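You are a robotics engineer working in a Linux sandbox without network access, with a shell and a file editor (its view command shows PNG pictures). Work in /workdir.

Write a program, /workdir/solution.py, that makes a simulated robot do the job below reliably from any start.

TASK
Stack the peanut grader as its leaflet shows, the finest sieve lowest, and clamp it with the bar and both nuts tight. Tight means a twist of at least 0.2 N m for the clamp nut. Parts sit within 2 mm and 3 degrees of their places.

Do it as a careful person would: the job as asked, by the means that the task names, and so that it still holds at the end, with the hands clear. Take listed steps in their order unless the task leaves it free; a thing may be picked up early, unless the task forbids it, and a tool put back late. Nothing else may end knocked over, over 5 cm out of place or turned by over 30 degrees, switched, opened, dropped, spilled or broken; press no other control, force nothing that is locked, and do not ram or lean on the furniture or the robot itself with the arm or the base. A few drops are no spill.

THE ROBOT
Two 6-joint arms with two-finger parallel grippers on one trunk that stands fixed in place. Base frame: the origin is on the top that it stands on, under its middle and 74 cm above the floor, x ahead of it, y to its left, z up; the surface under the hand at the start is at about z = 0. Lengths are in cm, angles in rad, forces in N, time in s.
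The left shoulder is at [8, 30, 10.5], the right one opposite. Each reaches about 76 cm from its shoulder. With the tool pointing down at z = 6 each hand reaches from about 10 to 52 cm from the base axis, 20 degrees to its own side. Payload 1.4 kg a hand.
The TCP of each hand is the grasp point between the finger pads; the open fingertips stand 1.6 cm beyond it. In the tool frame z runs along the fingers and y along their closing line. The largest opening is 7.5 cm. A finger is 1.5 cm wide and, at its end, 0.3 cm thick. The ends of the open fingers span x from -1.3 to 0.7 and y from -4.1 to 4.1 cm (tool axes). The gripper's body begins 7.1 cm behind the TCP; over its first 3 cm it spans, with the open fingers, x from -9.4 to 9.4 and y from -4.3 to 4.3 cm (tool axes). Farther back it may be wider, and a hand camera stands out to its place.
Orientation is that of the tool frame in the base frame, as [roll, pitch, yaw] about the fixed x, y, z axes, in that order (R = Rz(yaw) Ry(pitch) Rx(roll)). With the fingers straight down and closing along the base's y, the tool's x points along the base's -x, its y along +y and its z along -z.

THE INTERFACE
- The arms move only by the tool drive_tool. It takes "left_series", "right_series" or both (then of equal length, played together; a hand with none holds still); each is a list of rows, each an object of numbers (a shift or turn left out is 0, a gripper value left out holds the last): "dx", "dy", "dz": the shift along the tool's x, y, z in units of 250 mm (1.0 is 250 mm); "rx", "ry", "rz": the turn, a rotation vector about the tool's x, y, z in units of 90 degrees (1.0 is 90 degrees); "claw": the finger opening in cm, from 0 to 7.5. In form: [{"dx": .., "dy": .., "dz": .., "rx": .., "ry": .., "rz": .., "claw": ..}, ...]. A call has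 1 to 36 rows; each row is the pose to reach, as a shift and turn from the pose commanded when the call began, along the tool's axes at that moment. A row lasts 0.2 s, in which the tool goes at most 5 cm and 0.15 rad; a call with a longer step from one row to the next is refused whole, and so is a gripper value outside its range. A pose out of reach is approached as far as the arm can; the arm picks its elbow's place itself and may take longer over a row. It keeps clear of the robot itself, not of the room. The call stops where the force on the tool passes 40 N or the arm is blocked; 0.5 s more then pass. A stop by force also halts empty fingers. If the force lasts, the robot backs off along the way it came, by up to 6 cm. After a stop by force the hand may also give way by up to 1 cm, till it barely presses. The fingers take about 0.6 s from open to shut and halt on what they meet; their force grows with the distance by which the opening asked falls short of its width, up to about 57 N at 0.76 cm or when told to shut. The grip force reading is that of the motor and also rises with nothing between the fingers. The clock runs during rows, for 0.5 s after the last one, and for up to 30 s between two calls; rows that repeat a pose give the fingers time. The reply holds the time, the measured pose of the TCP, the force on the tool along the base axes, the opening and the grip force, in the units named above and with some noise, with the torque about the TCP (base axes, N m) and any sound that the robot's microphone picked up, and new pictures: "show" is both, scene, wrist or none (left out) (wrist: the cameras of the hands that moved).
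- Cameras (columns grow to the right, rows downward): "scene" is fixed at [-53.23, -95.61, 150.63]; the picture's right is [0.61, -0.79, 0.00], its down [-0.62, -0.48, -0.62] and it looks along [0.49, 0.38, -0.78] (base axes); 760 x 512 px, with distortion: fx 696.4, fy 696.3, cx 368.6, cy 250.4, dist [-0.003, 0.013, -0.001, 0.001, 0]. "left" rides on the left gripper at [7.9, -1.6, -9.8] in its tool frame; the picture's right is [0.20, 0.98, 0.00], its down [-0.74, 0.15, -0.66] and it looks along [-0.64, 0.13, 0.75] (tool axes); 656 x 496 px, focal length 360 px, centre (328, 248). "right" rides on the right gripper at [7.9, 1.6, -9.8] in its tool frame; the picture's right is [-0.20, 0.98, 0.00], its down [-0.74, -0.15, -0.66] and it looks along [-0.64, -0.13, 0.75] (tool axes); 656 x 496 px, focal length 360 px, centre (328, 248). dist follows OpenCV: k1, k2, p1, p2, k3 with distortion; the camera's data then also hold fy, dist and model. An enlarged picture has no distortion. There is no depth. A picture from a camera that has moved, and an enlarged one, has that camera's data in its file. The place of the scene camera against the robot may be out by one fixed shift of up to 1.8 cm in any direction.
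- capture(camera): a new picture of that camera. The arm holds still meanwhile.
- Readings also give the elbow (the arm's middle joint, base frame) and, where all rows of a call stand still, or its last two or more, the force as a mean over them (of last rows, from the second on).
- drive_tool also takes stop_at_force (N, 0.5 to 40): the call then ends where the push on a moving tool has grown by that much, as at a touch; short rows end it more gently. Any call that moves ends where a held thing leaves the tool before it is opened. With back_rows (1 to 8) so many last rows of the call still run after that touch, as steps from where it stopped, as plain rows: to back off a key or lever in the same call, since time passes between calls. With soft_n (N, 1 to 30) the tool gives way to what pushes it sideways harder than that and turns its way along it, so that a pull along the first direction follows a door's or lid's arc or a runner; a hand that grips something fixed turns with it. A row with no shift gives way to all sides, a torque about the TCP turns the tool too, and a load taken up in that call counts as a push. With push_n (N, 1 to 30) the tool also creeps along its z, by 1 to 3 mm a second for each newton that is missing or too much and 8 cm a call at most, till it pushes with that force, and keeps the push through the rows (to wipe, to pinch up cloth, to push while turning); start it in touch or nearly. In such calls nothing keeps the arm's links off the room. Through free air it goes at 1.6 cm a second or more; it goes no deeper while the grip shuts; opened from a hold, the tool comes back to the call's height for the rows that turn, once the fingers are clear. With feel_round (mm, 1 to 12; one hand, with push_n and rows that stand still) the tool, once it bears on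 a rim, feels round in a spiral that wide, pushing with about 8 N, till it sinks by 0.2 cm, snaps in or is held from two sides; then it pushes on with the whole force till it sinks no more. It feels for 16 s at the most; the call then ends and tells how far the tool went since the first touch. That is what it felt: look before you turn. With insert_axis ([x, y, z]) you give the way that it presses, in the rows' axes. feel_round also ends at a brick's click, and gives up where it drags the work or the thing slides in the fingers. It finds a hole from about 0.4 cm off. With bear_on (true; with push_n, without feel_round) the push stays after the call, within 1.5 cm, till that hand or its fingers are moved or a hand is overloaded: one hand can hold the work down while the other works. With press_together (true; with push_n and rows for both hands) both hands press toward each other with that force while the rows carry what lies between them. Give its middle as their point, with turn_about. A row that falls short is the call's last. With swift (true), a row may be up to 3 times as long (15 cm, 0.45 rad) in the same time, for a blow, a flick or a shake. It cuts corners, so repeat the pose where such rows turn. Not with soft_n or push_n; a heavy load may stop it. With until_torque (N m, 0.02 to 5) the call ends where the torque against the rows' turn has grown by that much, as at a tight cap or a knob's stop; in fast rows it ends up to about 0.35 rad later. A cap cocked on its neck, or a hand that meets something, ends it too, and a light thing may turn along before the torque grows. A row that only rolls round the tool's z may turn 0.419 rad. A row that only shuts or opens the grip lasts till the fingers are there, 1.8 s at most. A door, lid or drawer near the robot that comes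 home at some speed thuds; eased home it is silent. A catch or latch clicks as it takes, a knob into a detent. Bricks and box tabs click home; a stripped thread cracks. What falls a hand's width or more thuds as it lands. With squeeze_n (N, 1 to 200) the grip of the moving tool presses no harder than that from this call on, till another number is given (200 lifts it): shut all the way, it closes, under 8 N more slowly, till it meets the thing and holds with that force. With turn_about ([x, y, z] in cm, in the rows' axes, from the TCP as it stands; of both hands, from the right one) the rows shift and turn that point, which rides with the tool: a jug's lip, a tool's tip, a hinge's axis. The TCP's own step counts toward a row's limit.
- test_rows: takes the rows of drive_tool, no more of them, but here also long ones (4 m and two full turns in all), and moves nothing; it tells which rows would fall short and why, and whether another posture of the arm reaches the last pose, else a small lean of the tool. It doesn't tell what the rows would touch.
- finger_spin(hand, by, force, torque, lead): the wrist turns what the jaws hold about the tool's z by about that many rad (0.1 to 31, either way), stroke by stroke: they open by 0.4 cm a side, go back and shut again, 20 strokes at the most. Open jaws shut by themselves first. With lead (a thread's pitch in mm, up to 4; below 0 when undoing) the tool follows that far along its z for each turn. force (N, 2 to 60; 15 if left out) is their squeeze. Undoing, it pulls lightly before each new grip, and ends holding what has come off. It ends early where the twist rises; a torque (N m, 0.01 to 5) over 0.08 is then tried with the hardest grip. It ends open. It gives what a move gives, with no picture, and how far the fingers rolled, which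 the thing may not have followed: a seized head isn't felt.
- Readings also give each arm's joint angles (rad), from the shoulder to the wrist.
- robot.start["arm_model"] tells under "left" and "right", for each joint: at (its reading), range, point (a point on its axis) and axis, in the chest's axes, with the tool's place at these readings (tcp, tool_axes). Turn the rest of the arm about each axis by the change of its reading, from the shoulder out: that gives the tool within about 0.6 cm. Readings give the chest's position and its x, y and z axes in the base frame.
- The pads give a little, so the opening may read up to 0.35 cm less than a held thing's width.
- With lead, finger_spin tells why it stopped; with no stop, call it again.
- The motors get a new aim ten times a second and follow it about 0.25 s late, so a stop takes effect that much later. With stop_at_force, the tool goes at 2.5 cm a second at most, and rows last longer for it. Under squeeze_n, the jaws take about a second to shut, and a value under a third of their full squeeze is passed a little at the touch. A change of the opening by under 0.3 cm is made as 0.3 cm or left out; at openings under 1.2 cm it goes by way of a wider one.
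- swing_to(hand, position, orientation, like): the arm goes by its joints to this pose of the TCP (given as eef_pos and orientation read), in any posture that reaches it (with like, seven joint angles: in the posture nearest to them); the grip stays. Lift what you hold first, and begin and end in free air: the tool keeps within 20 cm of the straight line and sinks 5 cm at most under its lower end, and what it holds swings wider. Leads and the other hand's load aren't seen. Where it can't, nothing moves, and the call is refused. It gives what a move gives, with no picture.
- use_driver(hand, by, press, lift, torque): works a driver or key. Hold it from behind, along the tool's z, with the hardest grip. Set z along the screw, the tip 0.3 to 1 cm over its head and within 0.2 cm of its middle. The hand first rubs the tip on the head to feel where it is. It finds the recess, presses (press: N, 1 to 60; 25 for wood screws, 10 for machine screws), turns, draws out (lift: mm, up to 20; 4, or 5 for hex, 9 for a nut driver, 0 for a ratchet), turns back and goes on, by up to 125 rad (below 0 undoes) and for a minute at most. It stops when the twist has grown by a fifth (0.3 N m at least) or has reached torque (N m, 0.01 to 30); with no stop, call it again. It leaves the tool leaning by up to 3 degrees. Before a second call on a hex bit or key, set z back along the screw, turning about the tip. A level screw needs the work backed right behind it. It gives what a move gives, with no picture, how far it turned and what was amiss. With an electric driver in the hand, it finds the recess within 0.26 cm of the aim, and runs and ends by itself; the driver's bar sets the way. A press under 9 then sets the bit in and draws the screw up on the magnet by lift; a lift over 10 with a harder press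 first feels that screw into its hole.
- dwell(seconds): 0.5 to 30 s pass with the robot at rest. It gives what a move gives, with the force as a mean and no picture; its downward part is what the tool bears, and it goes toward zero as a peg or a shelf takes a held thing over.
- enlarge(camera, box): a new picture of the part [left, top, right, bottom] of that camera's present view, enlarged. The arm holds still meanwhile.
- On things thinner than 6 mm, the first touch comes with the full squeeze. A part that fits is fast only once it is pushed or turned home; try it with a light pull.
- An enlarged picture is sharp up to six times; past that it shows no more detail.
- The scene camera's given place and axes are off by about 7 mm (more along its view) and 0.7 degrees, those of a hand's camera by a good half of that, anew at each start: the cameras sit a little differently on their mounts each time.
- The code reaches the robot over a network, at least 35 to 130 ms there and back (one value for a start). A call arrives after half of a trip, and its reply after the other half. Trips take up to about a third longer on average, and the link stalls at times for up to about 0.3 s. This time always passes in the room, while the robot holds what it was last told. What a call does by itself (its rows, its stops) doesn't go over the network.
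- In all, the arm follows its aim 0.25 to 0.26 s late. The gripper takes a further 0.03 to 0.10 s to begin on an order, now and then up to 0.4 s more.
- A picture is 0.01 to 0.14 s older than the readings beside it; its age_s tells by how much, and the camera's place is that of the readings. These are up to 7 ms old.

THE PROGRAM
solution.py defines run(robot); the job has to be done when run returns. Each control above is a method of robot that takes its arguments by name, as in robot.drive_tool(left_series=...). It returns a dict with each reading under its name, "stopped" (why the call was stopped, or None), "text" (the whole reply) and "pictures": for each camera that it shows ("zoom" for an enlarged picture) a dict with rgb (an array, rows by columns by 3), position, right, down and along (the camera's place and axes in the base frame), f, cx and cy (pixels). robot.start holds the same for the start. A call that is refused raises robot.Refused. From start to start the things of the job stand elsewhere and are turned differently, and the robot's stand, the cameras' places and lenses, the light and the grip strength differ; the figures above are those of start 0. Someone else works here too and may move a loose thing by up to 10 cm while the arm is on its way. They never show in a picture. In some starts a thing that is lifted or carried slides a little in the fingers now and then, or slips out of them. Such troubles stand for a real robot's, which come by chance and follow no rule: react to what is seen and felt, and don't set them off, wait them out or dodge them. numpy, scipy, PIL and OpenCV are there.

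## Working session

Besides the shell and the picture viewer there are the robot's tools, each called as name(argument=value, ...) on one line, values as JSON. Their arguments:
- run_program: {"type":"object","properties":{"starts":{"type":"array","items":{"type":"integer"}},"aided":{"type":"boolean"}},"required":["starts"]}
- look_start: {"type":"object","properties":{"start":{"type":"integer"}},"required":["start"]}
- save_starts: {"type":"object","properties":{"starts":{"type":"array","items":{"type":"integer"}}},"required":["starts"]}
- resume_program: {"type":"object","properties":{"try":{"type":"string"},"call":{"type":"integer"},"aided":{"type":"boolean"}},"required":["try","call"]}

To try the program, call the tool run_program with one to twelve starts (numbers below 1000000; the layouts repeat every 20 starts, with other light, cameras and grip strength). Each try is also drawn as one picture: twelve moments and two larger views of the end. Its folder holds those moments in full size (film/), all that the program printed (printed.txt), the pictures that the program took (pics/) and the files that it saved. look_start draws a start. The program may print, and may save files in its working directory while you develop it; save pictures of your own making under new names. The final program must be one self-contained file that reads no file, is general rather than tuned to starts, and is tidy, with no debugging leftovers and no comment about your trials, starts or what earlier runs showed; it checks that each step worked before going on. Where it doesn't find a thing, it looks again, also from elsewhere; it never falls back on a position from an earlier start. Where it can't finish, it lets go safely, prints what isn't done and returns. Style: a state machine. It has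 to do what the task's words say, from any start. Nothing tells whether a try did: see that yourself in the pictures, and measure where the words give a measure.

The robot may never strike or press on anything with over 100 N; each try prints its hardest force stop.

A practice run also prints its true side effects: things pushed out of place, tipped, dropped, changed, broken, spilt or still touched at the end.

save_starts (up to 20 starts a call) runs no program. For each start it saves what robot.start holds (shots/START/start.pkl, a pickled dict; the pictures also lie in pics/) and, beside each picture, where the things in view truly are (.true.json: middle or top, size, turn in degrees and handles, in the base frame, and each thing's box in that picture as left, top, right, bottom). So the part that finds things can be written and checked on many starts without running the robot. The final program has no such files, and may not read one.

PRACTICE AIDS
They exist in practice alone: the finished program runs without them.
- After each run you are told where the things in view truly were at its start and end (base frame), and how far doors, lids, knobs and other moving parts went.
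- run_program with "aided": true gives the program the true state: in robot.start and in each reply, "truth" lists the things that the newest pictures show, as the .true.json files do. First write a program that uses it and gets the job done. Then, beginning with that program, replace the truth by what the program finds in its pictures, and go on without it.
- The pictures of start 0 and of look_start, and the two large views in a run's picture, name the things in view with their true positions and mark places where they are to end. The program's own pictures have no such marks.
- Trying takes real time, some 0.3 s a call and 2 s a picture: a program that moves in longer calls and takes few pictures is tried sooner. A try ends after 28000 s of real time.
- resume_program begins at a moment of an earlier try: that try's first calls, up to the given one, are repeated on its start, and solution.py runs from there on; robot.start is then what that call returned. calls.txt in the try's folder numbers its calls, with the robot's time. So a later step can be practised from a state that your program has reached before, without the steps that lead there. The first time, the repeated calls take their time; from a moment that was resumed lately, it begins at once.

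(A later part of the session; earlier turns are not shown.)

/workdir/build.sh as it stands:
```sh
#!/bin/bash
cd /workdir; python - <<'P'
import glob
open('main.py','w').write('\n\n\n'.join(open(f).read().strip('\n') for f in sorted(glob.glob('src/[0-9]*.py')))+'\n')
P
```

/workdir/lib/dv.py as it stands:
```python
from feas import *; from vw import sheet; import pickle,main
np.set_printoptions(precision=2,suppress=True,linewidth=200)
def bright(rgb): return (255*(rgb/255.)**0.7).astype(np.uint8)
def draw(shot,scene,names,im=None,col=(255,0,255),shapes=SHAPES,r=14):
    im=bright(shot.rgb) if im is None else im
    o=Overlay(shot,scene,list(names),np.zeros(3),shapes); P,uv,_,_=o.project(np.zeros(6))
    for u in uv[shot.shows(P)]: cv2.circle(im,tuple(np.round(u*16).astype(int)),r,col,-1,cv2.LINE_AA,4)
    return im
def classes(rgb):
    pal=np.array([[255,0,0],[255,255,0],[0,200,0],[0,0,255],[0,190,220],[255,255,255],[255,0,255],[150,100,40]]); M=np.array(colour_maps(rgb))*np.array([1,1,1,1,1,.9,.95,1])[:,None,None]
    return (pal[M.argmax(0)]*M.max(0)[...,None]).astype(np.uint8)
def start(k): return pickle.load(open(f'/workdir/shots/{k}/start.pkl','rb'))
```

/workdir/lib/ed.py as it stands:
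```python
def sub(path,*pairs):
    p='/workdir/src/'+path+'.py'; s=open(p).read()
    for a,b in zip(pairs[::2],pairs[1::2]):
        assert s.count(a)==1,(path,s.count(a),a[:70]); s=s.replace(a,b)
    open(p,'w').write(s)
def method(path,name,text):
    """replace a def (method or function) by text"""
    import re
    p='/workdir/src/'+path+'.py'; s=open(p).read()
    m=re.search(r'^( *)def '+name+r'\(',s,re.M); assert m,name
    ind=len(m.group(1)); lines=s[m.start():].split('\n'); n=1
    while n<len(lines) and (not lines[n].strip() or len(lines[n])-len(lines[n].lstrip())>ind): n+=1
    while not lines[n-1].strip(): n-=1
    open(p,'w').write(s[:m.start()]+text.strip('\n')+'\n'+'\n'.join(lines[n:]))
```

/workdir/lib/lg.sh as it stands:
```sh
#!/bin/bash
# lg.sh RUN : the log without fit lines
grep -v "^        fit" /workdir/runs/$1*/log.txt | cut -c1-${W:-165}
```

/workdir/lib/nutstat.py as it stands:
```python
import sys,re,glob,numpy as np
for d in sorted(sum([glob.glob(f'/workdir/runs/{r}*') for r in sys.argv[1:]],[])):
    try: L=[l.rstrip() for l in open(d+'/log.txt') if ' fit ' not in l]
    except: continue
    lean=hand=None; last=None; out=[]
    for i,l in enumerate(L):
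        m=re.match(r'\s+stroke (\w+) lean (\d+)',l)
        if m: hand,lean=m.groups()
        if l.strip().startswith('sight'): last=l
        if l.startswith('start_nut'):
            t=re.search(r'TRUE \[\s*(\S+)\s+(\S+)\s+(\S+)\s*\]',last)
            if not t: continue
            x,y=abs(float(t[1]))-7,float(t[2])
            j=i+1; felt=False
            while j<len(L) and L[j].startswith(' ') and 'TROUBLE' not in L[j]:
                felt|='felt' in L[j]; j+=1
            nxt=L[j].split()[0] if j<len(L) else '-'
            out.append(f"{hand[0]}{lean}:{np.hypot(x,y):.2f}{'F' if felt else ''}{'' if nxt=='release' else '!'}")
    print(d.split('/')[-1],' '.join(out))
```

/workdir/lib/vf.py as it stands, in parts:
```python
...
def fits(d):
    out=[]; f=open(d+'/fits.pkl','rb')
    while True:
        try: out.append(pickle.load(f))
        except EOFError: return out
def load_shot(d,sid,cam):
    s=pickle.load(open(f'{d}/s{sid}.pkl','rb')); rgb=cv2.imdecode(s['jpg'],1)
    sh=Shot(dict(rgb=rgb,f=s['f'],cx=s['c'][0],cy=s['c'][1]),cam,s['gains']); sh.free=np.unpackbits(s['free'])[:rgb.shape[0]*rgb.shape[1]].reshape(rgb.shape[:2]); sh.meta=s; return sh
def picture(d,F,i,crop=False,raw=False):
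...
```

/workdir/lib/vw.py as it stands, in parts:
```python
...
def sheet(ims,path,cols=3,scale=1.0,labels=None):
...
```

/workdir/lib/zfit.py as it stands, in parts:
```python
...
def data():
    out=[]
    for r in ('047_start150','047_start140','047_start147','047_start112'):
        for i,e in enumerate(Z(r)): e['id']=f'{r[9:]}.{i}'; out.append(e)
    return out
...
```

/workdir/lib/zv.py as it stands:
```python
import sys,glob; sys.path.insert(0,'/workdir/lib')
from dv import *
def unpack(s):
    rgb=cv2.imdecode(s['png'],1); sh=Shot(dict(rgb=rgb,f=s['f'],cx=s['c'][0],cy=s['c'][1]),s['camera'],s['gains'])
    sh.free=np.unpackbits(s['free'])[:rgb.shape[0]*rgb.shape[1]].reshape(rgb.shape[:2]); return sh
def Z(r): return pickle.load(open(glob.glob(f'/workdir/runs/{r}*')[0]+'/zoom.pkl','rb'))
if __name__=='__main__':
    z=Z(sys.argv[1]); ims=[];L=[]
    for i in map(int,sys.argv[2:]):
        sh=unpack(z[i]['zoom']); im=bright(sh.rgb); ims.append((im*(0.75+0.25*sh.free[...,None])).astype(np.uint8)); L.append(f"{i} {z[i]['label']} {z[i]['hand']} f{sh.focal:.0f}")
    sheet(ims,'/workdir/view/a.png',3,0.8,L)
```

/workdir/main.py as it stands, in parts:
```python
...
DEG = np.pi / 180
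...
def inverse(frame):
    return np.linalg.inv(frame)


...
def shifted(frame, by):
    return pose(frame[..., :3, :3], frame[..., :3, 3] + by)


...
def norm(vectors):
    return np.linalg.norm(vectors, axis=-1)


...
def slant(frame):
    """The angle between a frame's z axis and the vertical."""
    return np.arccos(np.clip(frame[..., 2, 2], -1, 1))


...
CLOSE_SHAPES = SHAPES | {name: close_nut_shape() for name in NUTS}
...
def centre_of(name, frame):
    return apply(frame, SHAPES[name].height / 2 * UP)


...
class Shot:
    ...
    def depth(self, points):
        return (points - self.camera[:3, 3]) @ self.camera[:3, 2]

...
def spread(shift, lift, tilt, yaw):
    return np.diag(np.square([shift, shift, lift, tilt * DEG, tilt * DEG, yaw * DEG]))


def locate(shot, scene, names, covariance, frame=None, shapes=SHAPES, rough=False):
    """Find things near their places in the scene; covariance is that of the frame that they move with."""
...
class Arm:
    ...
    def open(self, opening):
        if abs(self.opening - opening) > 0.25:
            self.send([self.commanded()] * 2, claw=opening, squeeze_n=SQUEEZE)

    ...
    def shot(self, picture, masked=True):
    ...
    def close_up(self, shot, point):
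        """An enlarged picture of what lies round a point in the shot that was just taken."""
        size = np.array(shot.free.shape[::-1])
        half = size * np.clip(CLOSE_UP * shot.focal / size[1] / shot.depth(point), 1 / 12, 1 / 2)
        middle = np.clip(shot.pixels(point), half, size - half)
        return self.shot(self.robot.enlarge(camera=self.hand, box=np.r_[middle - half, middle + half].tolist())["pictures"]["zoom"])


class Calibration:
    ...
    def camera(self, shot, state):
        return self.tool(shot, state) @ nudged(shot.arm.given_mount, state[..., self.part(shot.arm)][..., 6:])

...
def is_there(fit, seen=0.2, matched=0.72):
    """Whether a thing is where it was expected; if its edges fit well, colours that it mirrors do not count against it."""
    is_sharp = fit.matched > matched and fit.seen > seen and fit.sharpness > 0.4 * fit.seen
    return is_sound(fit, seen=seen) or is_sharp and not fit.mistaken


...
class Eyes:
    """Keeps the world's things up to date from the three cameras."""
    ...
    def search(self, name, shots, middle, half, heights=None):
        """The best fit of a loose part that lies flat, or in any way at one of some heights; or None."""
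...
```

```bash
cd /workdir; W=190 lib/lg.sh 048_start129 | grep -v "piece\|shut\|settle"; python lib/nutstat.py 048; python lib/nutbias.py 048
```

```text
choose None [0] t=0 cpu=1 real=1709
reach second nut [3] t=1146 cpu=2 real=1715
    plan second nut right lean 45 side 0.0 pick -30 place [15. 45.] final False goal [42.61 -2.7  20.4 ] slant 0
find second nut [6] t=1151 cpu=4 real=1721
reach second nut [29] t=1205 cpu=23 real=1777
  TROUBLE no grip reaches the tumbled second nut
recover second nut [29] t=1205 cpu=23 real=1778
reach second nut [29] t=1205 cpu=23 real=1778
  TROUBLE no grip reaches the tumbled second nut
recover second nut [29] t=1205 cpu=23 real=1778
find second nut [29] t=1205 cpu=23 real=1778
reach second nut [35] t=1241 cpu=27 real=1805
    plan second nut left lean 10 side 0.0 pick -75 place [ 30. -35.] final False goal [24.62 10.73  2.23] slant 63
reach second nut [39] t=1255 cpu=29 real=1815
    plan second nut left lean 15 side 0.0 pick -75 place [-60.  50.] final False goal [23.97  0.71  1.6 ] slant 29
grasp second nut [42] t=1264 cpu=30 real=1823
carry second nut [48] t=1274 cpu=31 real=1832
set_down second nut [49] t=1280 cpu=31 real=1839
    relax [50] twist 0.06 F [-0.8, 1.8, 4.7] grip 29.0
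release second nut [51] t=1283 cpu=31 real=1847
reach second nut [54] t=1287 cpu=31 real=1851
    plan second nut right lean 45 side 0.0 pick 60 place [15. 45.] final False goal [42.61 -2.7  20.4 ] slant 0
grasp second nut [57] t=1301 cpu=32 real=1861
carry second nut [65] t=1310 cpu=33 real=1874
    sight [68] [-0.04  0.12 -2.35] [ 0.2  -0.09 -0.33] load [ 0.84 -0.07  1.85] F [-3.1, -3.1, -3.6] TRUE [ 0.3  -0.03 21.45] tilt 0
align second nut [68] t=1316 cpu=33 real=1883
    sight [70] [ 0.02  0.11 -2.36] [ 0.05 -0.04 -0.55] load [ 0.87 -0.05  1.81] F [-2.5, -3.8, -3.1] TRUE [ 0.3  -0.03 21.45] tilt 0
    sight [74] [-0.07 -0.05 -0.41] [-0.04 -0.39  0.24] load [ 0.85 -0.05  1.83] F [5.2, 2.6, 1.7] TRUE [ 0.31  0.07 19.45] tilt 0
lower second nut [74] t=1322 cpu=34 real=1891
    sight [77] [-0.2  -0.06 -0.11] [-0.6   0.69  0.04] load [ 0.74 -0.06  1.97] F [5.7, 4.0, 5.4] TRUE [ 0.31  0.07 19.15] tilt 0
    relax [77] twist -0.03 F [5.7, 4.0, 5.4] grip 28.8
release second nut [78] t=1326 cpu=35 real=1903
reach second nut [81] t=1330 cpu=35 real=1907
    plan second nut left lean 65 side 0.0 pick -90 place [-20.  65.] final True goal [49.29 -1.76 20.4 ] slant 0
grasp second nut [85] t=1345 cpu=35 real=1917
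carry second nut [93] t=1354 cpu=36 real=1935
    stroke left lean 65 -20..-85 merit 5.3
    sight [96] [ 0.36 -0.27 -2.49] [ 1.2   1.86 -0.14] load [ 1.26 -0.03  0.64] F [-5.3, 6.0, -4.2] TRUE [ 6.84  0.2  21.75] tilt 0
align second nut [96] t=1359 cpu=36 real=1943
    sight [98] [ 0.38 -0.27 -2.5 ] [ 1.6   1.86 -0.02] load [ 1.28 -0.03  0.62] F [-4.9, 4.9, -4.8] TRUE [ 6.84  0.2  21.75] tilt 0
    sight [104] [-0.2   0.06 -1.48] [-0.62  0.07  0.51] load [ 1.27 -0.03  0.63] F [4.6, -4.3, 2.1] TRUE [ 7.12 -0.12 20.65] tilt 0
    sight [111] [ 0.02 -0.06 -1.57] [ 0.05 -0.1   0.11] load [ 1.27 -0.03  0.64] F [-1.7, 2.0, -0.9] TRUE [ 6.93 -0.   20.75] tilt 0
start_nut second nut [111] t=1373 cpu=37 real=1973
    sight [115] [ 0.11 -0.07 -0.69] [ 0.4   0.75 10.1 ] load [ 1.27 -0.04  0.67] F [5.6, -5.3, 3.2] TRUE [ 7.03 -0.01 19.95] tilt 0
    relax [116] twist 0.14 F [-9.0, 4.4, -6.2] grip 29.6
release second nut [117] t=1384 cpu=38 real=2011
inspect second nut [119] t=1386 cpu=38 real=2014
    placed [121] second nut [ 7.21 -0.09 19.94] tilt 1.2 TRUE [ 7.03 -0.01 19.85] tilt 0
choose second nut [121] t=1392 cpu=38 real=2019
take_nut second nut [121] t=1392 cpu=38 real=2019
    stroke left lean 55 -20..-70 merit 5.4
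    placed [124] second nut [ 7.18 -0.01 19.96] tilt 0.4 TRUE [ 7.03 -0.01 19.85] tilt 0
    placed [126] second nut [ 7.37 -0.07 19.95] tilt 0.1 TRUE [ 7.03 -0.01 19.85] tilt 0
    placed [128] second nut [ 7.35 -0.64 19.95] tilt 2.9 TRUE [ 7.03 -0.01 19.85] tilt 0
    idle [0.16] drift [ 0.26  0.01 -0.31]
turn_nut second nut [129] t=1415 cpu=39 real=2037
    relax [132] twist 0.15 F [-9.6, 3.7, 0.3] grip 27.1
turn_nut second nut [135] t=1427 cpu=39 real=2069
    relax [138] twist 0.09 F [-9.1, 4.3, -0.1] grip 29.7
turn_nut second nut [141] t=1438 cpu=39 real=2100
    placed [142] second nut [ 7.38 -0.08 19.91] tilt 1.0 TRUE [ 7.03 -0.01 19.85] tilt 0
choose second nut [143] t=1441 cpu=39 real=2102
finish second nut [143] t=1441 cpu=39 real=2102
report second nut [144] t=1447 cpu=39 real=2106
048_start129 l65:0.07
048_start129 left 65 3 along 0.04 across -0.06 up 0.05 load [ 1.27 -0.03  0.63]
```

```bash
cd /workdir && awk '/^release second nut \[78\]/,/^align second nut \[96\]/' runs/048_start129/log.txt | cut -c1-170
```

```text
release second nut [78] t=1326 cpu=35 real=1903
        fit 281 s38 second nut ev 1.80 cl 2.62 m 0.89 seen 1.00 step [ 0.03 -0.02 -0.06] [-0.35  1.29 -0.  ]
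        fit 282 s38 second nut ev 1.54 cl 2.08 m 0.70 seen 1.00 step [0.08 0.01 0.37] [-0.21  0.43 -0.  ]
reach second nut [81] t=1330 cpu=35 real=1907
    plan second nut left lean 65 side 0.0 pick -90 place [-20.  65.] final True goal [49.29 -1.76 20.4 ] slant 0
        fit 283 s39 second nut ev 0.78 cl 1.64 m 0.65 seen 0.94 step [-0.17 -0.2   0.  ] [0.01 0.09 0.  ]
        fit 284 s39 second nut ev 0.92 cl 1.51 m 0.56 seen 0.97 step [ 0.3  -1.5  -0.06] [ 4.76 -2.26 -0.  ]
grasp second nut [85] t=1345 cpu=35 real=1917
        settle 0 calls [-0.07 -0.06 -0.01] -> [-0.07 -0.06 -0.01] [ 0.07 -0.09 -0.32]
        fit 285 s40 second nut ev 1.20 cl 1.97 m 0.71 seen 1.00 step [-0.02 -0.43  0.1 ] [-0.09 -2.14 -0.  ]
        fit 286 s40 second nut ev 0.82 cl 1.55 m 0.58 seen 1.00 step [ 0.31 -0.9   0.39] [-0.26 -1.18 -0.  ]
        fit 287 s41 second nut ev 0.95 cl 2.17 m 0.81 seen 1.00 step [ 0.02 -0.19 -0.04] [-0.56  1.57 -0.  ]
        fit 288 s41 second nut ev 0.95 cl 2.19 m 0.83 seen 1.00 step [ 0.02 -0.19 -0.05] [-0.56  1.55 -0.  ]
    shut [90] 2.66
        fit 289 s43 second nut ev 0.65 cl 1.60 m 0.85 seen 0.75 step [0.03 0.55 0.17] [ 2.48 -0.17  0.05]
carry second nut [93] t=1354 cpu=36 real=1935
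    stroke left lean 65 -20..-85 merit 5.3
        fit 290 s45 second nut ev 0.79 cl 1.65 m 0.75 seen 0.75 step [-0.39  0.11 -0.09] [-0.97 -2.44  0.07]
        fit 291 s44 posts+ ev 0.53 cl 0.67 m 0.70 seen 0.31 step [-0.05 -0.15 -0.01] [ 0.04 -0.09 -0.15]
        fit 292 s44 posts+ ev 0.53 cl 0.67 m 0.71 seen 0.31 step [-0.09  0.   -0.03] [ 0.65 -0.16  0.22]
    sight [96] [ 0.36 -0.27 -2.49] [ 1.2   1.86 -0.14] load [ 1.26 -0.03  0.64] F [-5.3, 6.0, -4.2] TRUE [ 6.84  0.2  21.75] tilt 0
align second nut [96] t=1359 cpu=36 real=1943
```

```bash
cd /workdir && python lib/vf.py 048_start129 -c 283 285 287 289 290 s41
```

```text
(no output)
```

View /workdir/view/a.png

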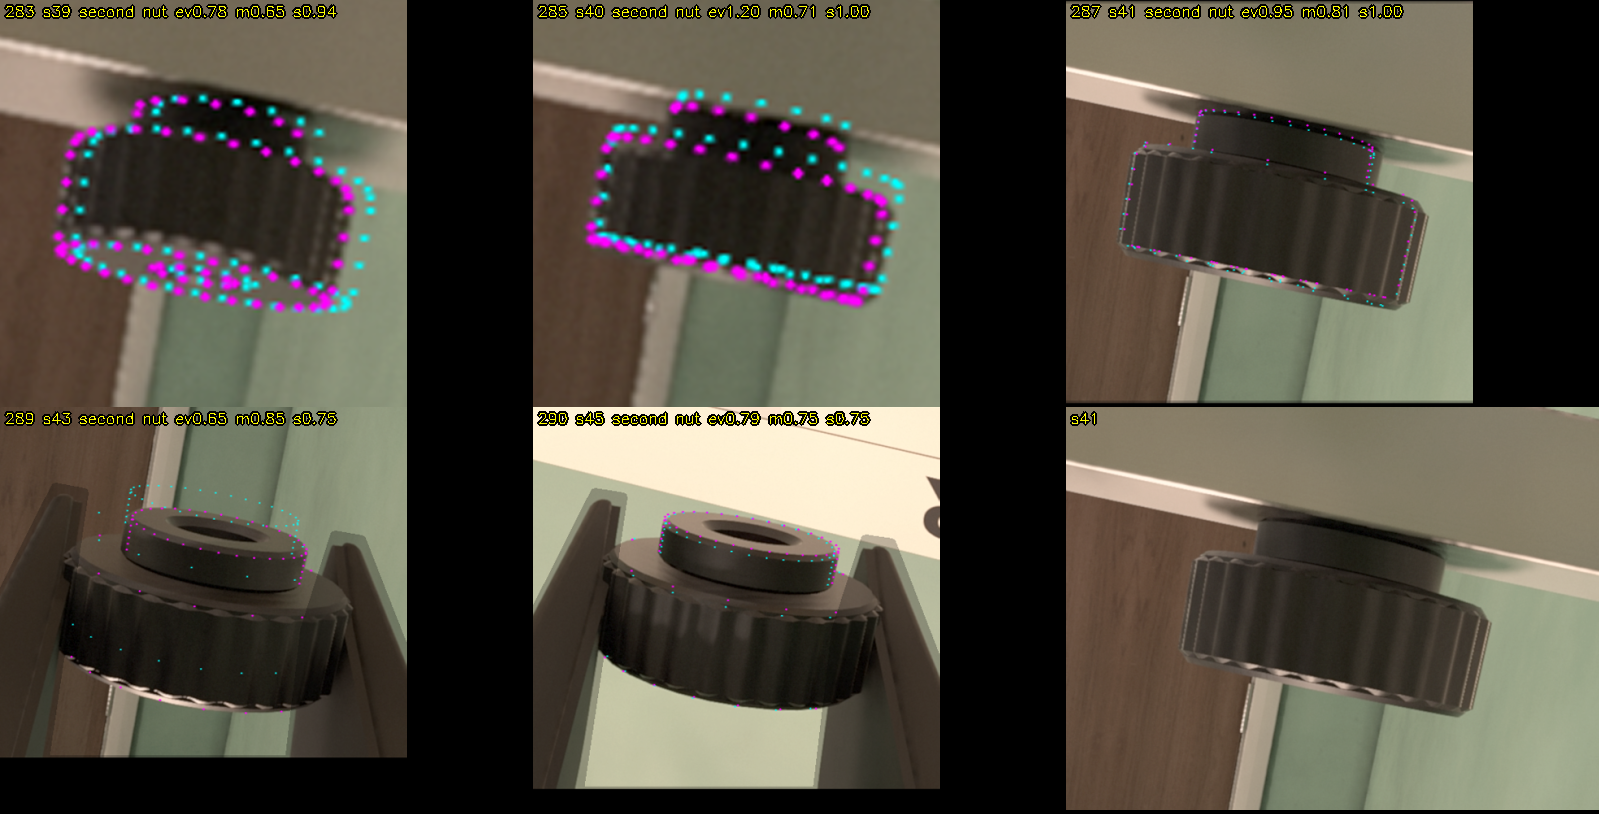

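```bash
cd /workdir && sed -n 1,30p lib/vf.py | cut -c1-220; cat > lib/zland.py <<'EOF'
import sys; sys.path.insert(0,'/workdir/lib')
from vf import *
d='/workdir/runs/048_start129'; F=fits(d)
sid,cam,scene,names,cov,frame,shapes,f=F[287]
sh=shot_of(d,sid,cam) if 'shot_of' in globals() else None
print([k for k in globals() if not k.startswith('_')][-12:])
EOF
python lib/zland.py
```

```text
"""usage: vf.py RUN [-c] fit ids | sID ...   (-c: crop round the fit)"""
import sys,glob; sys.path.insert(0,'/workdir/lib')
from dv import *
def rundir(r):
    g=sorted(glob.glob(f'/workdir/runs/{r}*')); return g[-1]
def fits(d):
    out=[]; f=open(d+'/fits.pkl','rb')
    while True:
        try: out.append(pickle.load(f))
        except EOFError: return out
def load_shot(d,sid,cam):
    s=pickle.load(open(f'{d}/s{sid}.pkl','rb')); rgb=cv2.imdecode(s['jpg'],1)
    sh=Shot(dict(rgb=rgb,f=s['f'],cx=s['c'][0],cy=s['c'][1]),cam,s['gains']); sh.free=np.unpackbits(s['free'])[:rgb.shape[0]*rgb.shape[1]].reshape(rgb.shape[:2]); sh.meta=s; return sh
def picture(d,F,i,crop=False,raw=False):
    sid,cam,scene,names,cov,frame,shapes,fit=F[i]; shapes=shapes or SHAPES; sh=load_shot(d,sid,cam)
    fr=scene[names[0]] if frame is None else frame; mv=nudged(fr,fit.step)@inverse(fr)
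    after=scene|{n:mv@scene[n] for n in names}
    im=bright(sh.rgb); im=(im*(0.75+0.25*sh.free[...,None])).astype(np.uint8)
    if not raw:
        im=draw(sh,scene,names,im,(0,255,255),shapes,8); im=draw(sh,after,names,im,(255,0,255),shapes,12)
    if crop:
        uv=Overlay(sh,{n:after[n] for n in names},names,np.zeros(3),shapes).project(np.zeros(6))[1]
        uv=np.clip(uv,0,im.shape[1::-1]); c=(uv.min(0)+uv.max(0))/2; h=max(np.ptp(uv,axis=0).max()*0.7,40)
        k=250/h; im=cv2.warpAffine(im,np.array([[k,0,250-k*c[0]],[0,k,250-k*c[1]]]),(500,500),flags=cv2.INTER_CUBIC)
    return im,f'{i} s{sid} {names[0]} ev{fit.evidence:.2f} m{fit.matched:.2f} s{fit.seen:.2f}'
if __name__=='__main__':
    d=rundir(sys.argv[1]); F=fits(d); a=[x for x in sys.argv[2:] if not x.startswith('-')]; ims=[]; L=[]
    for x in a:
        if x[0]=='s': im,l=bright(load_shot(d,int(x[1:]),np.eye(4)).rgb),x
        else: im,l=picture(d,F,int(x),'-c' in sys.argv,'-r' in sys.argv)
['picture', 'd', 'F', 'sid', 'cam', 'scene', 'names', 'cov', 'frame', 'shapes', 'f', 'sh']
```

```bash
cd /workdir && cat > lib/zland.py <<'EOF'
import sys; sys.path.insert(0,'/workdir/lib')
from vf import *
d='/workdir/runs/048_start129'; F=fits(d)
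sid,cam,scene,names,cov,frame,shapes,f=F[288]
sh=load_shot(d,sid,cam); n=names[0]; ray=frame[:3,3]-cam[:3,3]; print(norm(ray),ray/norm(ray),sh.focal); ray/=norm(ray)
ims=[];L=[]
for dd in np.arange(0.3,-1.6,-0.2):
    fr=shifted(scene[n],dd*ray); pv=shifted(frame,dd*ray)
    c=spread(0.2,0.2,2,0.01); P=np.eye(3)-np.outer(ray,ray); c[:3,:3]=0.04*P+0.03**2*np.outer(ray,ray)
    g=locate(sh,scene|{n:fr},[n],c,pv,CLOSE_SHAPES)
    print(f'{dd:.1f} {dd+g.step[:3]@ray:.2f} cl {g.closeness:.2f} m {g.matched:.2f} sharp {g.sharpness:.2f} tilt {g.step[3:]/DEG}')
    if abs(dd+0.7)<0.25:
        ims.append(draw(sh,{n:g.frame@inverse(pv)@fr},[n],bright(sh.rgb),(255,0,255),CLOSE_SHAPES,12)); L.append(f'{dd:.1f}')
sheet(ims,'/workdir/view/a.png',3,1.0,L)
EOF
python lib/zland.py
```

```text
13.5997443395501 [ 0.1  -0.99 -0.04] 1604.9
0.3 0.28 cl 2.12 m 0.77 sharp 0.96 tilt [-0.66  1.59 -0.  ]
0.1 0.13 cl 2.08 m 0.79 sharp 0.89 tilt [-0.32  1.65 -0.  ]
-0.1 -0.08 cl 1.73 m 0.67 sharp 0.72 tilt [ 0.67  1.9  -0.01]
-0.3 -0.31 cl 1.92 m 0.73 sharp 0.84 tilt [ 1.15  1.04 -0.  ]
-0.5 -0.48 cl 2.08 m 0.81 sharp 0.87 tilt [-0.96  1.68 -0.  ]
-0.7 -0.71 cl 2.20 m 0.87 sharp 0.89 tilt [-1.3   1.54  0.  ]
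-0.9 -0.87 cl 2.10 m 0.83 sharp 0.86 tilt [-1.06  1.57 -0.  ]
-1.1 -1.09 cl 1.69 m 0.64 sharp 0.72 tilt [ 0.81 -0.26  0.  ]
-1.3 -1.29 cl 1.48 m 0.59 sharp 0.60 tilt [2.13 1.01 0.  ]
-1.5 -1.50 cl 1.37 m 0.53 sharp 0.57 tilt [1.88 0.62 0.  ]
```

View /workdir/view/a.png

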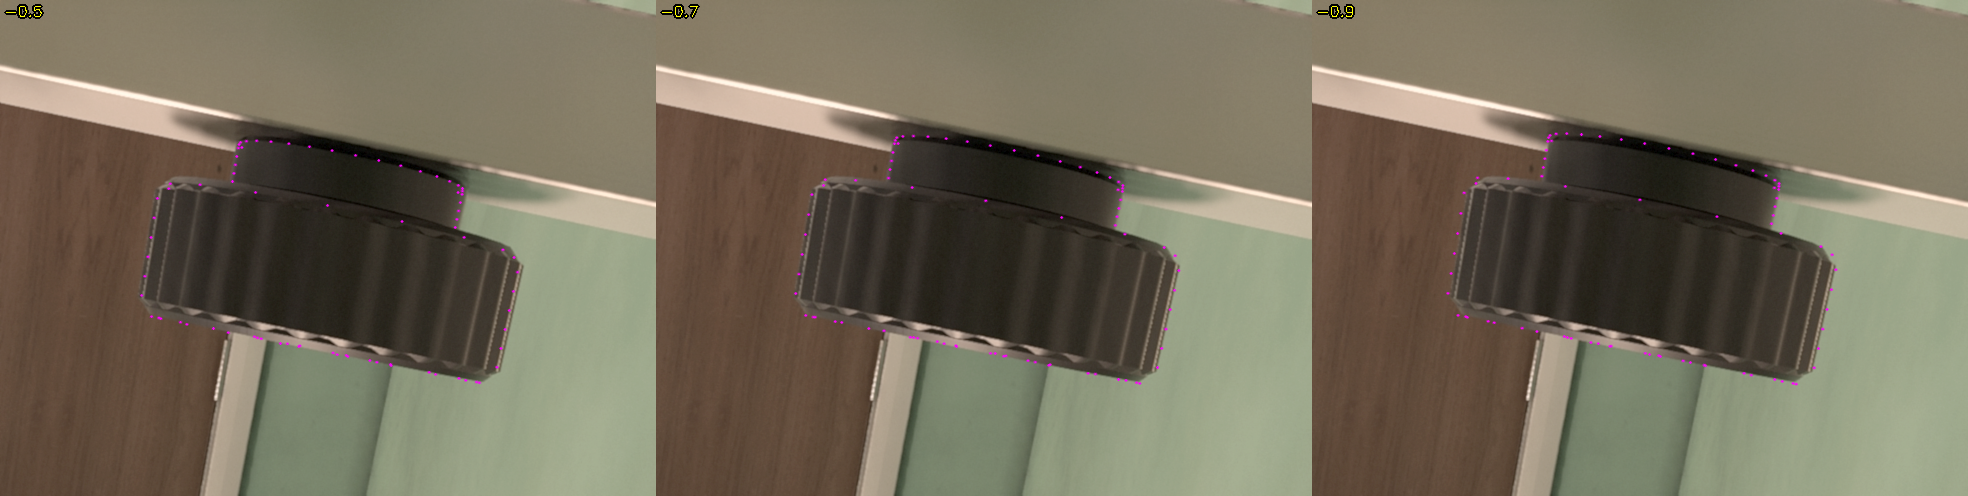

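```bash
cd /workdir && PYTHONPATH=lib python - <<'EOF'
from ed import *
method('70_eyes','measure_closely','''
    def measure_closely(self, name, shot):
        """Correct a nut's distance from an enlarged picture. Its knurls can pass for a smaller outline, so near fits count more."""
        things = self.world.things
        centre = centre_of(name, things[name])
        close, ray = shot.arm.close_up(shot, centre), centre - shot.camera[:3, 3]
        guesses = shifted(things[name], np.outer([0.4, 0, -0.4, -0.8, -1.2], ray / norm(ray)))
        fits = [locate(close, things | {name: guess}, [name], spread(0.12, 0.12, 2, 0.01), shapes=CLOSE_SHAPES) for guess in guesses]
        fit = max(fits, key=lambda fit: fit.closeness - 0.25 * close.depth(fit.frame[:3, 3]))
        if is_there(fit):
            things[name] = fit.frame
''')
EOF
./build.sh; cat > lib/zpre.py <<'EOF'
import sys; sys.path.insert(0,'/workdir/lib')
from zfit import *
from vf import fits,load_shot
class O: pass
def one(a):
    e,d=a; sh=e['shot']() if 'shot' in e else unpack(e['zoom']); n=e['name']; fr0=e['frame']
    ray=(fr0[:3,3]-sh.camera[:3,3]); ray/=norm(ray); fr=shifted(fr0,d*ray)
    E=O(); E.world=O(); E.world.things={n:fr}; sh.arm=O(); sh.arm.close_up=lambda s,p:s
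    Eyes.measure_closely(E,n,sh); g=E.world.things[n]
    return (g[:3,3]-fr0[:3,3])@ray,g is not fr,slant(g)/DEG,ray[2]
def s48():
    d='/workdir/runs/048_start129'; sid,cam,*_=fits(d)[288]; return load_shot(d,sid,cam)
if __name__=='__main__':
    from multiprocessing import Pool
    D=[e for e in data() if e['load'] is None and 'above' in e['label']]; S=(-0.3,0,0.4,0.8)
    D.append(dict(id='48',label='',shot=s48,name='second nut',frame=fits('/workdir/runs/048_start129')[288][2]['second nut']))
    with Pool(2) as p: R=np.array(p.map(one,[(e,d) for e in D for d in S])).reshape(len(D),len(S),4)
    for e,r in zip(D,R): print(e['id'],e['label'],'elev %.0f'%np.degrees(np.arcsin(-r[0,3])),r[:,0].round(2),r[:,1],'tilt',r[:,2].round(1))
EOF
export OMP_NUM_THREADS=1 OPENBLAS_NUM_THREADS=1; time python lib/zpre.py
```

```text
multiprocessing.pool.RemoteTraceback: 
"""
Traceback (most recent call last):
  File "/workdir/lib/zpre.py", line 6, in one
    e,d=a; sh=e['shot']() if 'shot' in e else unpack(e['zoom']); n=e['name']; fr0=e['frame']
              ~~~~~~~~~^^
TypeError: 'dict' object is not callable
"""

The above exception was the direct cause of the following exception:

Traceback (most recent call last):
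  File "/workdir/lib/zpre.py", line 17, in <module>
    with Pool(2) as p: R=np.array(p.map(one,[(e,d) for e in D for d in S])).reshape(len(D),len(S),4)
                                  ~~~~~^^^^^^^^^^^^^^^^^^^^^^^^^^^^^^^^^^^
TypeError: 'dict' object is not callable

real	0m0.693s
user	0m0.480s
sys	0m0.196s
```

```bash
cd /workdir && sed -i "s/e\['shot'\]() if 'shot' in e/e['mk']() if 'mk' in e/; s/shot=s48/mk=s48/" lib/zpre.py; export OMP_NUM_THREADS=1 OPENBLAS_NUM_THREADS=1; time python lib/zpre.py
```

```text
150.1 above 10 elev 55 [-0.36 -0.37 -0.37 -0.37] [1. 1. 1. 1.] tilt [0.5 0.5 0.6 0.6]
150.5 above 35 elev 34 [-0.1  -0.11 -0.11 -0.11] [1. 1. 1. 1.] tilt [0.2 0.3 0.3 0.3]
150.9 above 25 elev 44 [-0.22 -0.23 -0.23 -0.23] [1. 1. 1. 1.] tilt [0.4 0.4 0.4 0.4]
150.13 above 45 elev 26 [-0.08 -0.1  -0.09 -0.09] [1. 1. 1. 1.] tilt [0.4 0.4 0.4 0.4]
150.17 above 40 elev 31 [-0.28 -0.29 -0.29 -0.29] [1. 1. 1. 1.] tilt [0.2 0.2 0.2 0.2]
150.21 above 45 elev 26 [-0.09 -0.1  -0.11 -0.1 ] [1. 1. 1. 1.] tilt [0.4 0.3 0.4 0.3]
140.1 above 45 elev 28 [-0.16 -0.09 -0.09 -0.09] [1. 1. 1. 1.] tilt [0.6 0.6 0.6 0.6]
140.5 above 35 elev 35 [-0.37 -0.34 -0.3  -0.3 ] [1. 1. 1. 1.] tilt [0.5 0.4 0.3 0.3]
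140.9 above 25 elev 44 [-0.2  -0.22 -0.22 -0.16] [1. 1. 1. 1.] tilt [0.4 0.5 0.5 0.2]
140.13 above 50 elev 23 [-0.04 -0.01 -0.01 -0.01] [1. 1. 1. 1.] tilt [0.1 0.1 0.1 0.1]
140.17 above 40 elev 32 [-0.03  0.02  0.02  0.02] [1. 1. 1. 1.] tilt [0.5 0.6 0.6 0.6]
140.21 above 45 elev 27 [-0.07 -0.03 -0.04 -0.02] [1. 1. 1. 1.] tilt [1.3 1.4 1.4 1.4]
147.1 above 45 elev 24 [-0.04 -0.05 -0.05 -0.05] [1. 1. 1. 1.] tilt [0.5 0.5 0.5 0.5]
147.5 above 35 elev 32 [-0.16 -0.17 -0.17 -0.12] [1. 1. 1. 1.] tilt [0.8 0.7 0.7 0.9]
147.9 above 10 elev 53 [-0.25 -0.26 -0.26 -0.26] [1. 1. 1. 1.] tilt [0.7 0.7 0.7 0.7]
147.13 above 50 elev 20 [-0.18 -0.2  -0.2  -0.2 ] [1. 1. 1. 1.] tilt [0.6 0.5 0.5 0.5]
147.17 above 40 elev 26 [-0.3  0.   0.4  0.8] [0. 0. 0. 0.] tilt [1.6 1.6 1.6 1.6]
147.21 above 45 elev 24 [-0.14 -0.15 -0.15 -0.15] [1. 1. 1. 1.] tilt [0.2 0.3 0.3 0.3]
112.1 above 45 elev 25 [-0.09  0.    0.    0.  ] [1. 1. 1. 1.] tilt [0.  0.3 0.3 0.3]
112.5 above 10 elev 55 [-0.44 -0.45 -0.3  -0.32] [1. 1. 1. 1.] tilt [1.3 1.4 1.7 1.6]
112.9 above 25 elev 41 [-0.33 -0.34 -0.34 -0.29] [1. 1. 1. 1.] tilt [0.2 0.3 0.3 0.2]
112.13 above 45 elev 28 [-0.03  0.01  0.05  0.04] [1. 1. 1. 1.] tilt [0.6 0.6 0.5 0.5]
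112.16 above 40 elev 30 [-0.03  0.01  0.01  0.01] [1. 1. 1. 1.] tilt [0.5 0.6 0.6 0.6]
112.20 above 45 elev 46 [-0.3  0.   0.4  0.8] [0. 0. 0. 0.] tilt [22.5 22.5 22.5 22.5]
48  elev 5 [-0.71 -0.72 -0.72 -0.67] [1. 1. 1. 1.] tilt [1.1 1.1 1.1 1.2]
real	0m23.984s
user	0m43.991s
sys	0m1.627s
```

```bash
cd /workdir && grep -n "def plan_righting" -A48 src/40_plans.py; for r in 046_start129 045_start109 046_start133; do echo $r; grep -v "^        " runs/$r/log.txt | grep "nut" | grep "plan\|TROUBLE\|^find" | cut -c1-140; done; python - <<'EOF'
import sys; sys.path.insert(0,'/workdir/lib')
from vf import *
F=fits('/workdir/runs/048_start129')
for i,(sid,cam,scene,names,cov,frame,shapes,f) in enumerate(F[:275]):
    if f.frame is not None and f.matched>0.62 and names==['second nut'] and f.seen>0.5:
        fr=scene[names[0]] if frame is None else frame; g=f.frame@inverse(fr)@scene[names[0]]
        print(i,sid,centre_of(names[0],g),g[:3,2],f'm {f.matched:.2f} ev {f.evidence:.2f} d {norm(cam[:3,3]-g[:3,3]):.0f}')
EOF
```

```text
201:def plan_righting(world, name):
202-    """A transfer that pitches a tumbled nut as near to upright as the hand can, and sets it down to fall flat."""
203-    frame, spots = world.things[name], np.array(free_spots(world, name, 8))
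204-    heading, lean = grid(np.arange(-150, 151, 15) * DEG, np.arange(-35, 56, 5) * DEG)
205-    picks, fingers = tumbled_grip(frame, heading, lean), leaning(heading, lean)
206-    places = pose(fingers, spots[:, None, :3, 3] + 1.3 * UP - fingers @ [0, 0, 1.0])
207-    tilts = np.arccos(np.clip(frame[:3, 2] @ picks[:, :3, :3] @ fingers[:, 2].T, -1, 1))
208-    best, plan = -np.inf, None
209-    for arm in world.arms.values():
210-        at_pick, at_place = (world.clearance(arm, shifted(tools[..., None, :, :], DESCENT), grip_opening(name),
211-                                             touch={name}).min(-1) for tools in (picks, places))
212-        rooms = np.minimum(at_pick[:, None], at_place.max(0))
213-        merit = np.where(rooms > LEAST_ROOM, np.minimum(rooms, 1.5) - np.maximum(tilts, 0.3) / (15 * DEG), -np.inf)
214-        merit += RANDOM.uniform(0, 0.1, len(lean))
215-        pick, place = np.unravel_index(merit.argmax(), merit.shape)
216-        if merit[pick, place] > best:
217-            spot, hold = at_place[:, place].argmax(), inverse(frame) @ picks[pick]
218-            goal = places[spot, place] @ inverse(hold)
219-            goal = shifted(goal, (BOARD_TOP - bottom_of(name, goal)) * UP)
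220-            best, plan = merit[pick, place], Transfer(name, arm, lean[pick], 0.0, heading[pick], goal, hold, False)
221-    if plan is None:
222-        raise Trouble(f"no grip reaches the tumbled {name}")
223-    return plan
224-
225-
226-def clamped(load):
227-    """The load's pose nearest to the one noted that the shut fingers allow: square between them, and centred."""
228-    frame = load.frame
229-    for axis in (2, 0) if load.name == "bar" else (2,):
230-        along = frame[:3, axis]
231-        frame = nudged(frame, np.r_[0, 0, 0, np.cross(along, along * [1, 0, 1] / norm(along * [1, 0, 1]))])
232-    return shifted(frame, [0, np.sign(frame[1, 3]) * WALL_MIDDLE * is_ring(load.name) - frame[1, 3], 0])
233-
234-
235-def tool_for(load, goal, hold):
236-    """The tool's pose that brings the load to a goal, held about as planned."""
237-    yaw = bearing((hold @ load.frame)[:3, 0])
238-    return goal @ flat(0, 0, 0, yaw if SHAPES[load.name].round else np.pi * np.round(yaw / np.pi)) @ inverse(load.frame)
239-
240-
241-def orbit(tool, frame, angles):
242-    """The tool's poses as it turns about a frame's z axis."""
243-    return frame @ flat(0, 0, 0, angles) @ inverse(frame) @ tool
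244-
245-
246-def best_stroke(world, arms, leans, nut):
247-    """The long and roomy stroke that turns a nut down best."""
248-    headings = np.arange(-165, 166, 5) * DEG
249-    tools = grip_pose(NUTS[0], nut, *np.meshgrid(headings, leans))
046_start129
    plan first nut right lean 35 side 0.0 pick 10 place [70. 35.] final True goal [35.46 -3.54 20.4 ] slant 0
    plan second nut right lean 45 side 0.0 pick -30 place [15. 45.] final False goal [42.61 -2.7  20.4 ] slant 0
find second nut [596] t=1150 cpu=84 real=2091
    plan second nut left lean 15 side 0.0 pick -90 place [-45.  50.] final False goal [24.06 -4.4   1.55] slant 25
    plan second nut left lean 15 side 0.0 pick -75 place [15. 50.] final False goal [23.95 -4.77  1.56] slant 26
    plan second nut right lean 45 side 0.0 pick 55 place [15. 45.] final False goal [42.61 -2.7  20.4 ] slant 0
    plan second nut left lean 65 side 0.0 pick -90 place [-20.  65.] final True goal [49.33 -1.83 20.4 ] slant 0
  TROUBLE the second nut is not in the hand
  TROUBLE the second nut is not in the hand
    plan second nut left lean 75 side 0.0 pick -100 place [-30.  75.] final True goal [49.51 -1.66 20.4 ] slant 0
  TROUBLE the second nut is not in the hand
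  TROUBLE the second nut is not in the hand
045_start109
    plan first nut right lean 35 side 0.0 pick 10 place [70. 35.] final True goal [35.4  -3.41 20.4 ] slant 0
    plan second nut left lean 25 side 0.0 pick -90 place [-150.  -35.] final False goal [22.89 15.23  2.57] slant 90
    plan second nut left lean 50 side 0.0 pick 0 place [-15.  50.] final False goal [42.49 -2.32 20.4 ] slant 0
    plan second nut left lean 15 side 0.0 pick -75 place [ 15. -35.] final False goal [24.62 10.9   2.31] slant 68
    plan second nut left lean 30 side 0.0 pick -60 place [ 90. -35.] final False goal [35.81 11.68  1.89] slant 45
    plan second nut right lean 40 side 0.0 pick 50 place [30. 40.] final False goal [42.49 -2.32 20.4 ] slant 0
046_start133
    plan first nut left lean 35 side 0.0 pick -55 place [-25.  35.] final True goal [30.71  2.37 20.4 ] slant 0
    plan second nut left lean 40 side 0.0 pick -90 place [-150.  -35.] final False goal [24.28 20.85  1.44] slant 17
    plan second nut left lean 15 side 0.0 pick -90 place [-15.  50.] final False goal [ 31.64 -18.87   2.03] slant 52
    plan second nut left lean 40 side 0.0 pick -60 place [-30.  40.] final False goal [37.95  1.63 20.4 ] slant 0
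    plan second nut right lean 60 side 0.0 pick 95 place [85. 60.] final True goal [44.73  1.17 20.4 ] slant 0
22 2 [ 41.35 -32.56   2.47] [0.33 0.03 0.94] m 0.66 ev 0.18 d 27
23 2 [ 41.26 -32.4    2.51] [0.34 0.04 0.94] m 0.68 ev 0.15 d 27
26 2 [ 40.85 -31.87   2.62] [-0.34 -0.07 -0.94] m 0.69 ev 0.16 d 26
27 2 [ 40.72 -31.79   2.67] [-0.34 -0.07 -0.94] m 0.72 ev 0.17 d 26
48 7 [53.32 32.68  1.21] [-0.58  0.08 -0.81] m 0.74 ev 0.99 d 56
52 7 [53.16 32.54  1.34] [-0.59  0.08 -0.8 ] m 0.71 ev 1.02 d 56
108 7 [50.44 30.26  3.68] [-0.65  0.   -0.76] m 0.63 ev 0.93 d 51
121 17 [53.16 32.44  1.01] [-0.94 -0.   -0.35] m 0.74 ev 0.92 d 40
125 17 [53.15 32.45  1.04] [-0.94 -0.   -0.35] m 0.72 ev 0.91 d 40
129 17 [53.17 32.43  1.01] [-0.94 -0.   -0.35] m 0.74 ev 0.93 d 40
137 19 [53.12 32.05  0.79] [0.87 0.06 0.5 ] m 0.64 ev 1.17 d 38
164 17 [52.59 33.39  3.18] [-0.87  0.15 -0.46] m 0.64 ev 0.62 d 38
166 18 [51.08 33.14  4.24] [-0.86 -0.03 -0.51] m 0.62 ev 1.03 d 28
167 17 [51.91 33.81  4.23] [-0.93  0.   -0.37] m 0.66 ev 0.82 d 37
186 17 [51.87 34.02  4.41] [0.93 0.01 0.37] m 0.66 ev 0.92 d 36
214 20 [53.05 31.87  1.29] [0.9  0.03 0.43] m 0.63 ev 1.42 d 17
216 21 [52.99 31.88  1.09] [0.88 0.03 0.47] m 0.74 ev 1.49 d 17
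238 21 [53.03 31.89  1.05] [0.88 0.03 0.47] m 0.75 ev 1.51 d 17
239 22 [53.25 31.98  1.17] [0.87 0.01 0.49] m 0.66 ev 1.50 d 15
261 23 [53.36 32.04  4.27] [0.87 0.01 0.49] m 0.87 ev 1.00 d 13
262 24 [23.63  1.    2.03] [ 0.01 -0.01  1.  ] m 0.89 ev 1.69 d 13
263 24 [23.61  1.02  2.43] [-0.02  0.02 -1.  ] m 0.72 ev 1.40 d 12
264 25 [23.77  1.16  2.  ] [0.02 0.   1.  ] m 0.91 ev 1.78 d 16
265 25 [23.78  1.13  2.35] [-0.01  0.06 -1.  ] m 0.63 ev 1.52 d 15
266 25 [23.75  1.13  2.01] [0.03 0.01 1.  ] m 0.91 ev 1.76 d 16
267 26 [23.7   1.09  2.03] [0.02 0.01 1.  ] m 0.89 ev 1.72 d 15
268 26 [23.73  1.12  2.42] [-0.03 -0.02 -1.  ] m 0.67 ev 1.38 d 15
269 27 [23.66  1.07  2.05] [ 0.01 -0.01  1.  ] m 0.91 ev 1.02 d 15
270 27 [23.66  1.07  2.05] [ 0.01 -0.01  1.  ] m 0.89 ev 1.02 d 15
271 29 [23.8   1.11  5.16] [-0.   -0.01  1.  ] m 0.88 ev 0.82 d 14
272 31 [42.53 -2.65 23.4 ] [0.01 0.   1.  ] m 0.90 ev 0.83 d 14
274 33 [42.49 -2.63 23.42] [0.01 0.   1.  ] m 0.84 ev 0.85 d 14
```

```bash
cd /workdir && python - <<'EOF'
import ast,re,collections
s=open('main.py').read(); t=ast.parse(s)
words=collections.Counter(re.findall(r'[A-Za-z_][A-Za-z_0-9]*',s))
defs=[n.name for n in ast.walk(t) if isinstance(n,(ast.FunctionDef,ast.ClassDef))]
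for n in t.body:
    if isinstance(n,ast.Assign):
        for x in ast.walk(n.targets[0]):
            if isinstance(x,ast.Name): defs.append(x.id)
print('unused',[d for d in defs if words[d]<2])
for f in ast.walk(t):
    if isinstance(f,ast.FunctionDef):
        st={x.id for x in ast.walk(f) if isinstance(x,ast.Name) and isinstance(x.ctx,ast.Store)}|{a.arg for a in f.args.args}
        ld={x.id for x in ast.walk(f) if isinstance(x,ast.Name) and isinstance(x.ctx,ast.Load)}
        u=st-ld-{'_','self'}
        if u: print(f.name,u)
import builtins
names={x.id for x in ast.walk(t) if isinstance(x,ast.Name) and isinstance(x.ctx,ast.Load)}
known={x.id for x in ast.walk(t) if isinstance(x,ast.Name) and isinstance(x.ctx,ast.Store)}|set(defs)|{a.arg for x in ast.walk(t) if isinstance(x,ast.arguments) for a in x.args+x.kwonlyargs+[y for y in (x.vararg,x.kwarg) if y]}|set(dir(builtins))
print('unknown',names-known)
print(len(s.split('\n')),max(map(len,s.split('\n'))),[i for i,l in enumerate(s.split('\n'),1) if len(l)>135])
print([l for l in s.split('\n') if re.search(r'open\(|pickle|truth|print\(|trial|debug|TODO',l)])
EOF
cat src/90_run.py; sed -n 300,362p src/50_vision.py
```

```text
unused ['FULL_OPENING']
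put_down {'merit'}
unknown {'replace', 'cv2', 'field', 'trouble', 'Rotation', 'dataclass', 'np'}
2618 142 [379, 943, 2250]
['    def is_open(self, name, frames):', '            scores *= (world is None or world.is_open(name, frames)) / (0.5 + sum(weights for _, weights in views))', '    def open(self, opening):', '                and self.world.is_open(name, fit.frame) and (name in NUTS or slant(fit.frame) < TUMBLED)]', '        trials = {0.3: 0.88} if arm.load.measured else {}', '        return self.fit_load(arm, shot, SHAPES, trials | {1: 0.8, 2: 0.8, 4: 0.65, 5: 0.65, 6: 0.65, 7: 0.65})', '    def fit_load(self, arm, shot, shapes, trials):', '        """Fit the load, allowing for more and more slip; trials gives, for each scale of slip, the match that is enough."""', '        for scale, enough in trials.items():', '            arm.open(2.0)', '        plan.arm.open(grip_opening(name))', '        arm.open(release_opening(self.name))', '        arm.open(release_opening(self.name))', '        arm.open(release_opening(self.name))', '        print(f"Not done ({self.trouble}): {\'; \'.join(undone)}." if undone else "The grader is stacked and clamped.")']
def run(robot):
    Job(robot).work()

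def attitudes(name, tumbled=False):
    """The orientations in which to look for a thing: upright, or if it is round also leaning, on its side and upside down."""
    if name == "board":
        return turn(2, np.arange(80, 101, 2.5) * DEG)
    if not SHAPES[name].round:
        return turn(2, np.arange(-90, 90, 7.5) * DEG)
    rings = ((0, 1), (18, 6), (45, 8), (90, 12), (160, 6), (180, 1)) if tumbled else ((0, 1),)
    return np.concatenate([turn(2, np.arange(count) * 2 * np.pi / count) @ turn(1, tilt * DEG) for tilt, count in rings])


def scan(shots, name, middle, half, z, count=4, tumbled=False, world=None):
    """The likeliest poses of a thing at height z within a rectangle, best first.

    With a world, z counts from the board or the table, and only places that are open to the thing count.
    """
    shape = SHAPES[name]
    pace = min(1.0, 0.3 * shape.radius) * (2 if name == "board" else 1)
    cell = 14.0
    across = np.arange(pace / 2 - cell / 2, cell / 2, pace)
    steps = np.zeros((len(across) ** 2, 6))
    steps[:, :2] = np.column_stack(grid(across, across))
    hits = []
    counts = np.ceil(2 * np.asarray(half) / cell)
    for x, y in zip(*grid(*(centre + cell * (np.arange(n) - (n - 1) / 2) for centre, n in zip(middle, counts)))):
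        place = np.array([x, y, z])
        views = [(shot, 1.0) for shot in shots]
        if world is not None:
            steps[:, 2] = BOARD_TOP * (edge_gap(world.things["board"], place + steps[:, :3]) > -0.4 * shape.radius)
            views = [(shot, clarity(shot, place + steps[:, :3])) for shot in shots]
            views = [(shot, weights) for shot, weights in views if weights.max() > 0.1]
        for rot in attitudes(name, tumbled) if views else ():
            sag = (shape.radius if shape.round else 0) * norm(rot[:2, 2]) + shape.height * max(0, -rot[2, 2])
            frame, scores = pose(rot, place + sag * UP), 0
            for shot, weights in views:
                tolerance = max(2.0, 0.8 * pace * shot.focal / max(norm(place - shot.camera[:3, 3]), 12))
                scores += weights * Overlay(shot, {name: frame}, [name], place).evidence(steps, tolerance)
            frames = shifted(frame, steps[:, :3])
            scores *= (world is None or world.is_open(name, frames)) / (0.5 + sum(weights for _, weights in views))
            hits += [(scores[index], frames[index]) for index in np.argsort(-scores)[:3] if scores[index] > 0]
    poses = []
    for _, frame in sorted(hits, key=lambda hit: -hit[0])[:300]:
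        if len(poses) < count and all(norm(offset(frame, kept) * [1, 1, 0, 7, 7, 7]) > 2.5 for kept in poses):
            poses.append(frame)
    return poses


def finger_shape(opening):
    """The outline of the two fingers, in the tool's frame."""
    corners = np.array([[0.68, -0.04, 1.31], [-0.58, -0.03, 1.22], [-4.66, 0.2, -3.31], [0.71, 0.26, 1.5],
                        [0.73, 0.76, -1.3], [0.69, 2.39, -5.11], [0.73, 0.34, -5.51]]) + [0, opening / 2, 0]
    lines = ((0, 1, 5), (1, 2, 20), (3, 4, 16), (4, 5, 20), (0, 6, 10))
    return Shape([], [segment(corners[a] * [1, side, 1], corners[b] * [1, side, 1], count)
                      for side in (1, -1) for a, b, count in lines], [], {})


def gripper_hulls(opening):
    """Convex pieces that cover the gripper as its own camera sees it, in the tool's frame."""
    levels = ((1.6, -0.6, 0.3), (-1.3, -2.9, 0.78), (-5.4, -6.5, 2.65), (-6.5, -7.5, 2.75))
    hulls = [[(x, side * (opening / 2 + y), z) for z, far, thick in pair for x in (0.73, far) for y in (0, thick)]
             for side in (1, -1) for pair in zip(levels, levels[1:])]
    half = max(4.3, opening / 2 + 2.7)
    return [np.array(hull) for hull in hulls + [list(zip(*grid([0.75, -9.4], [-half, half], [-5.6, -7.5])))]]
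```

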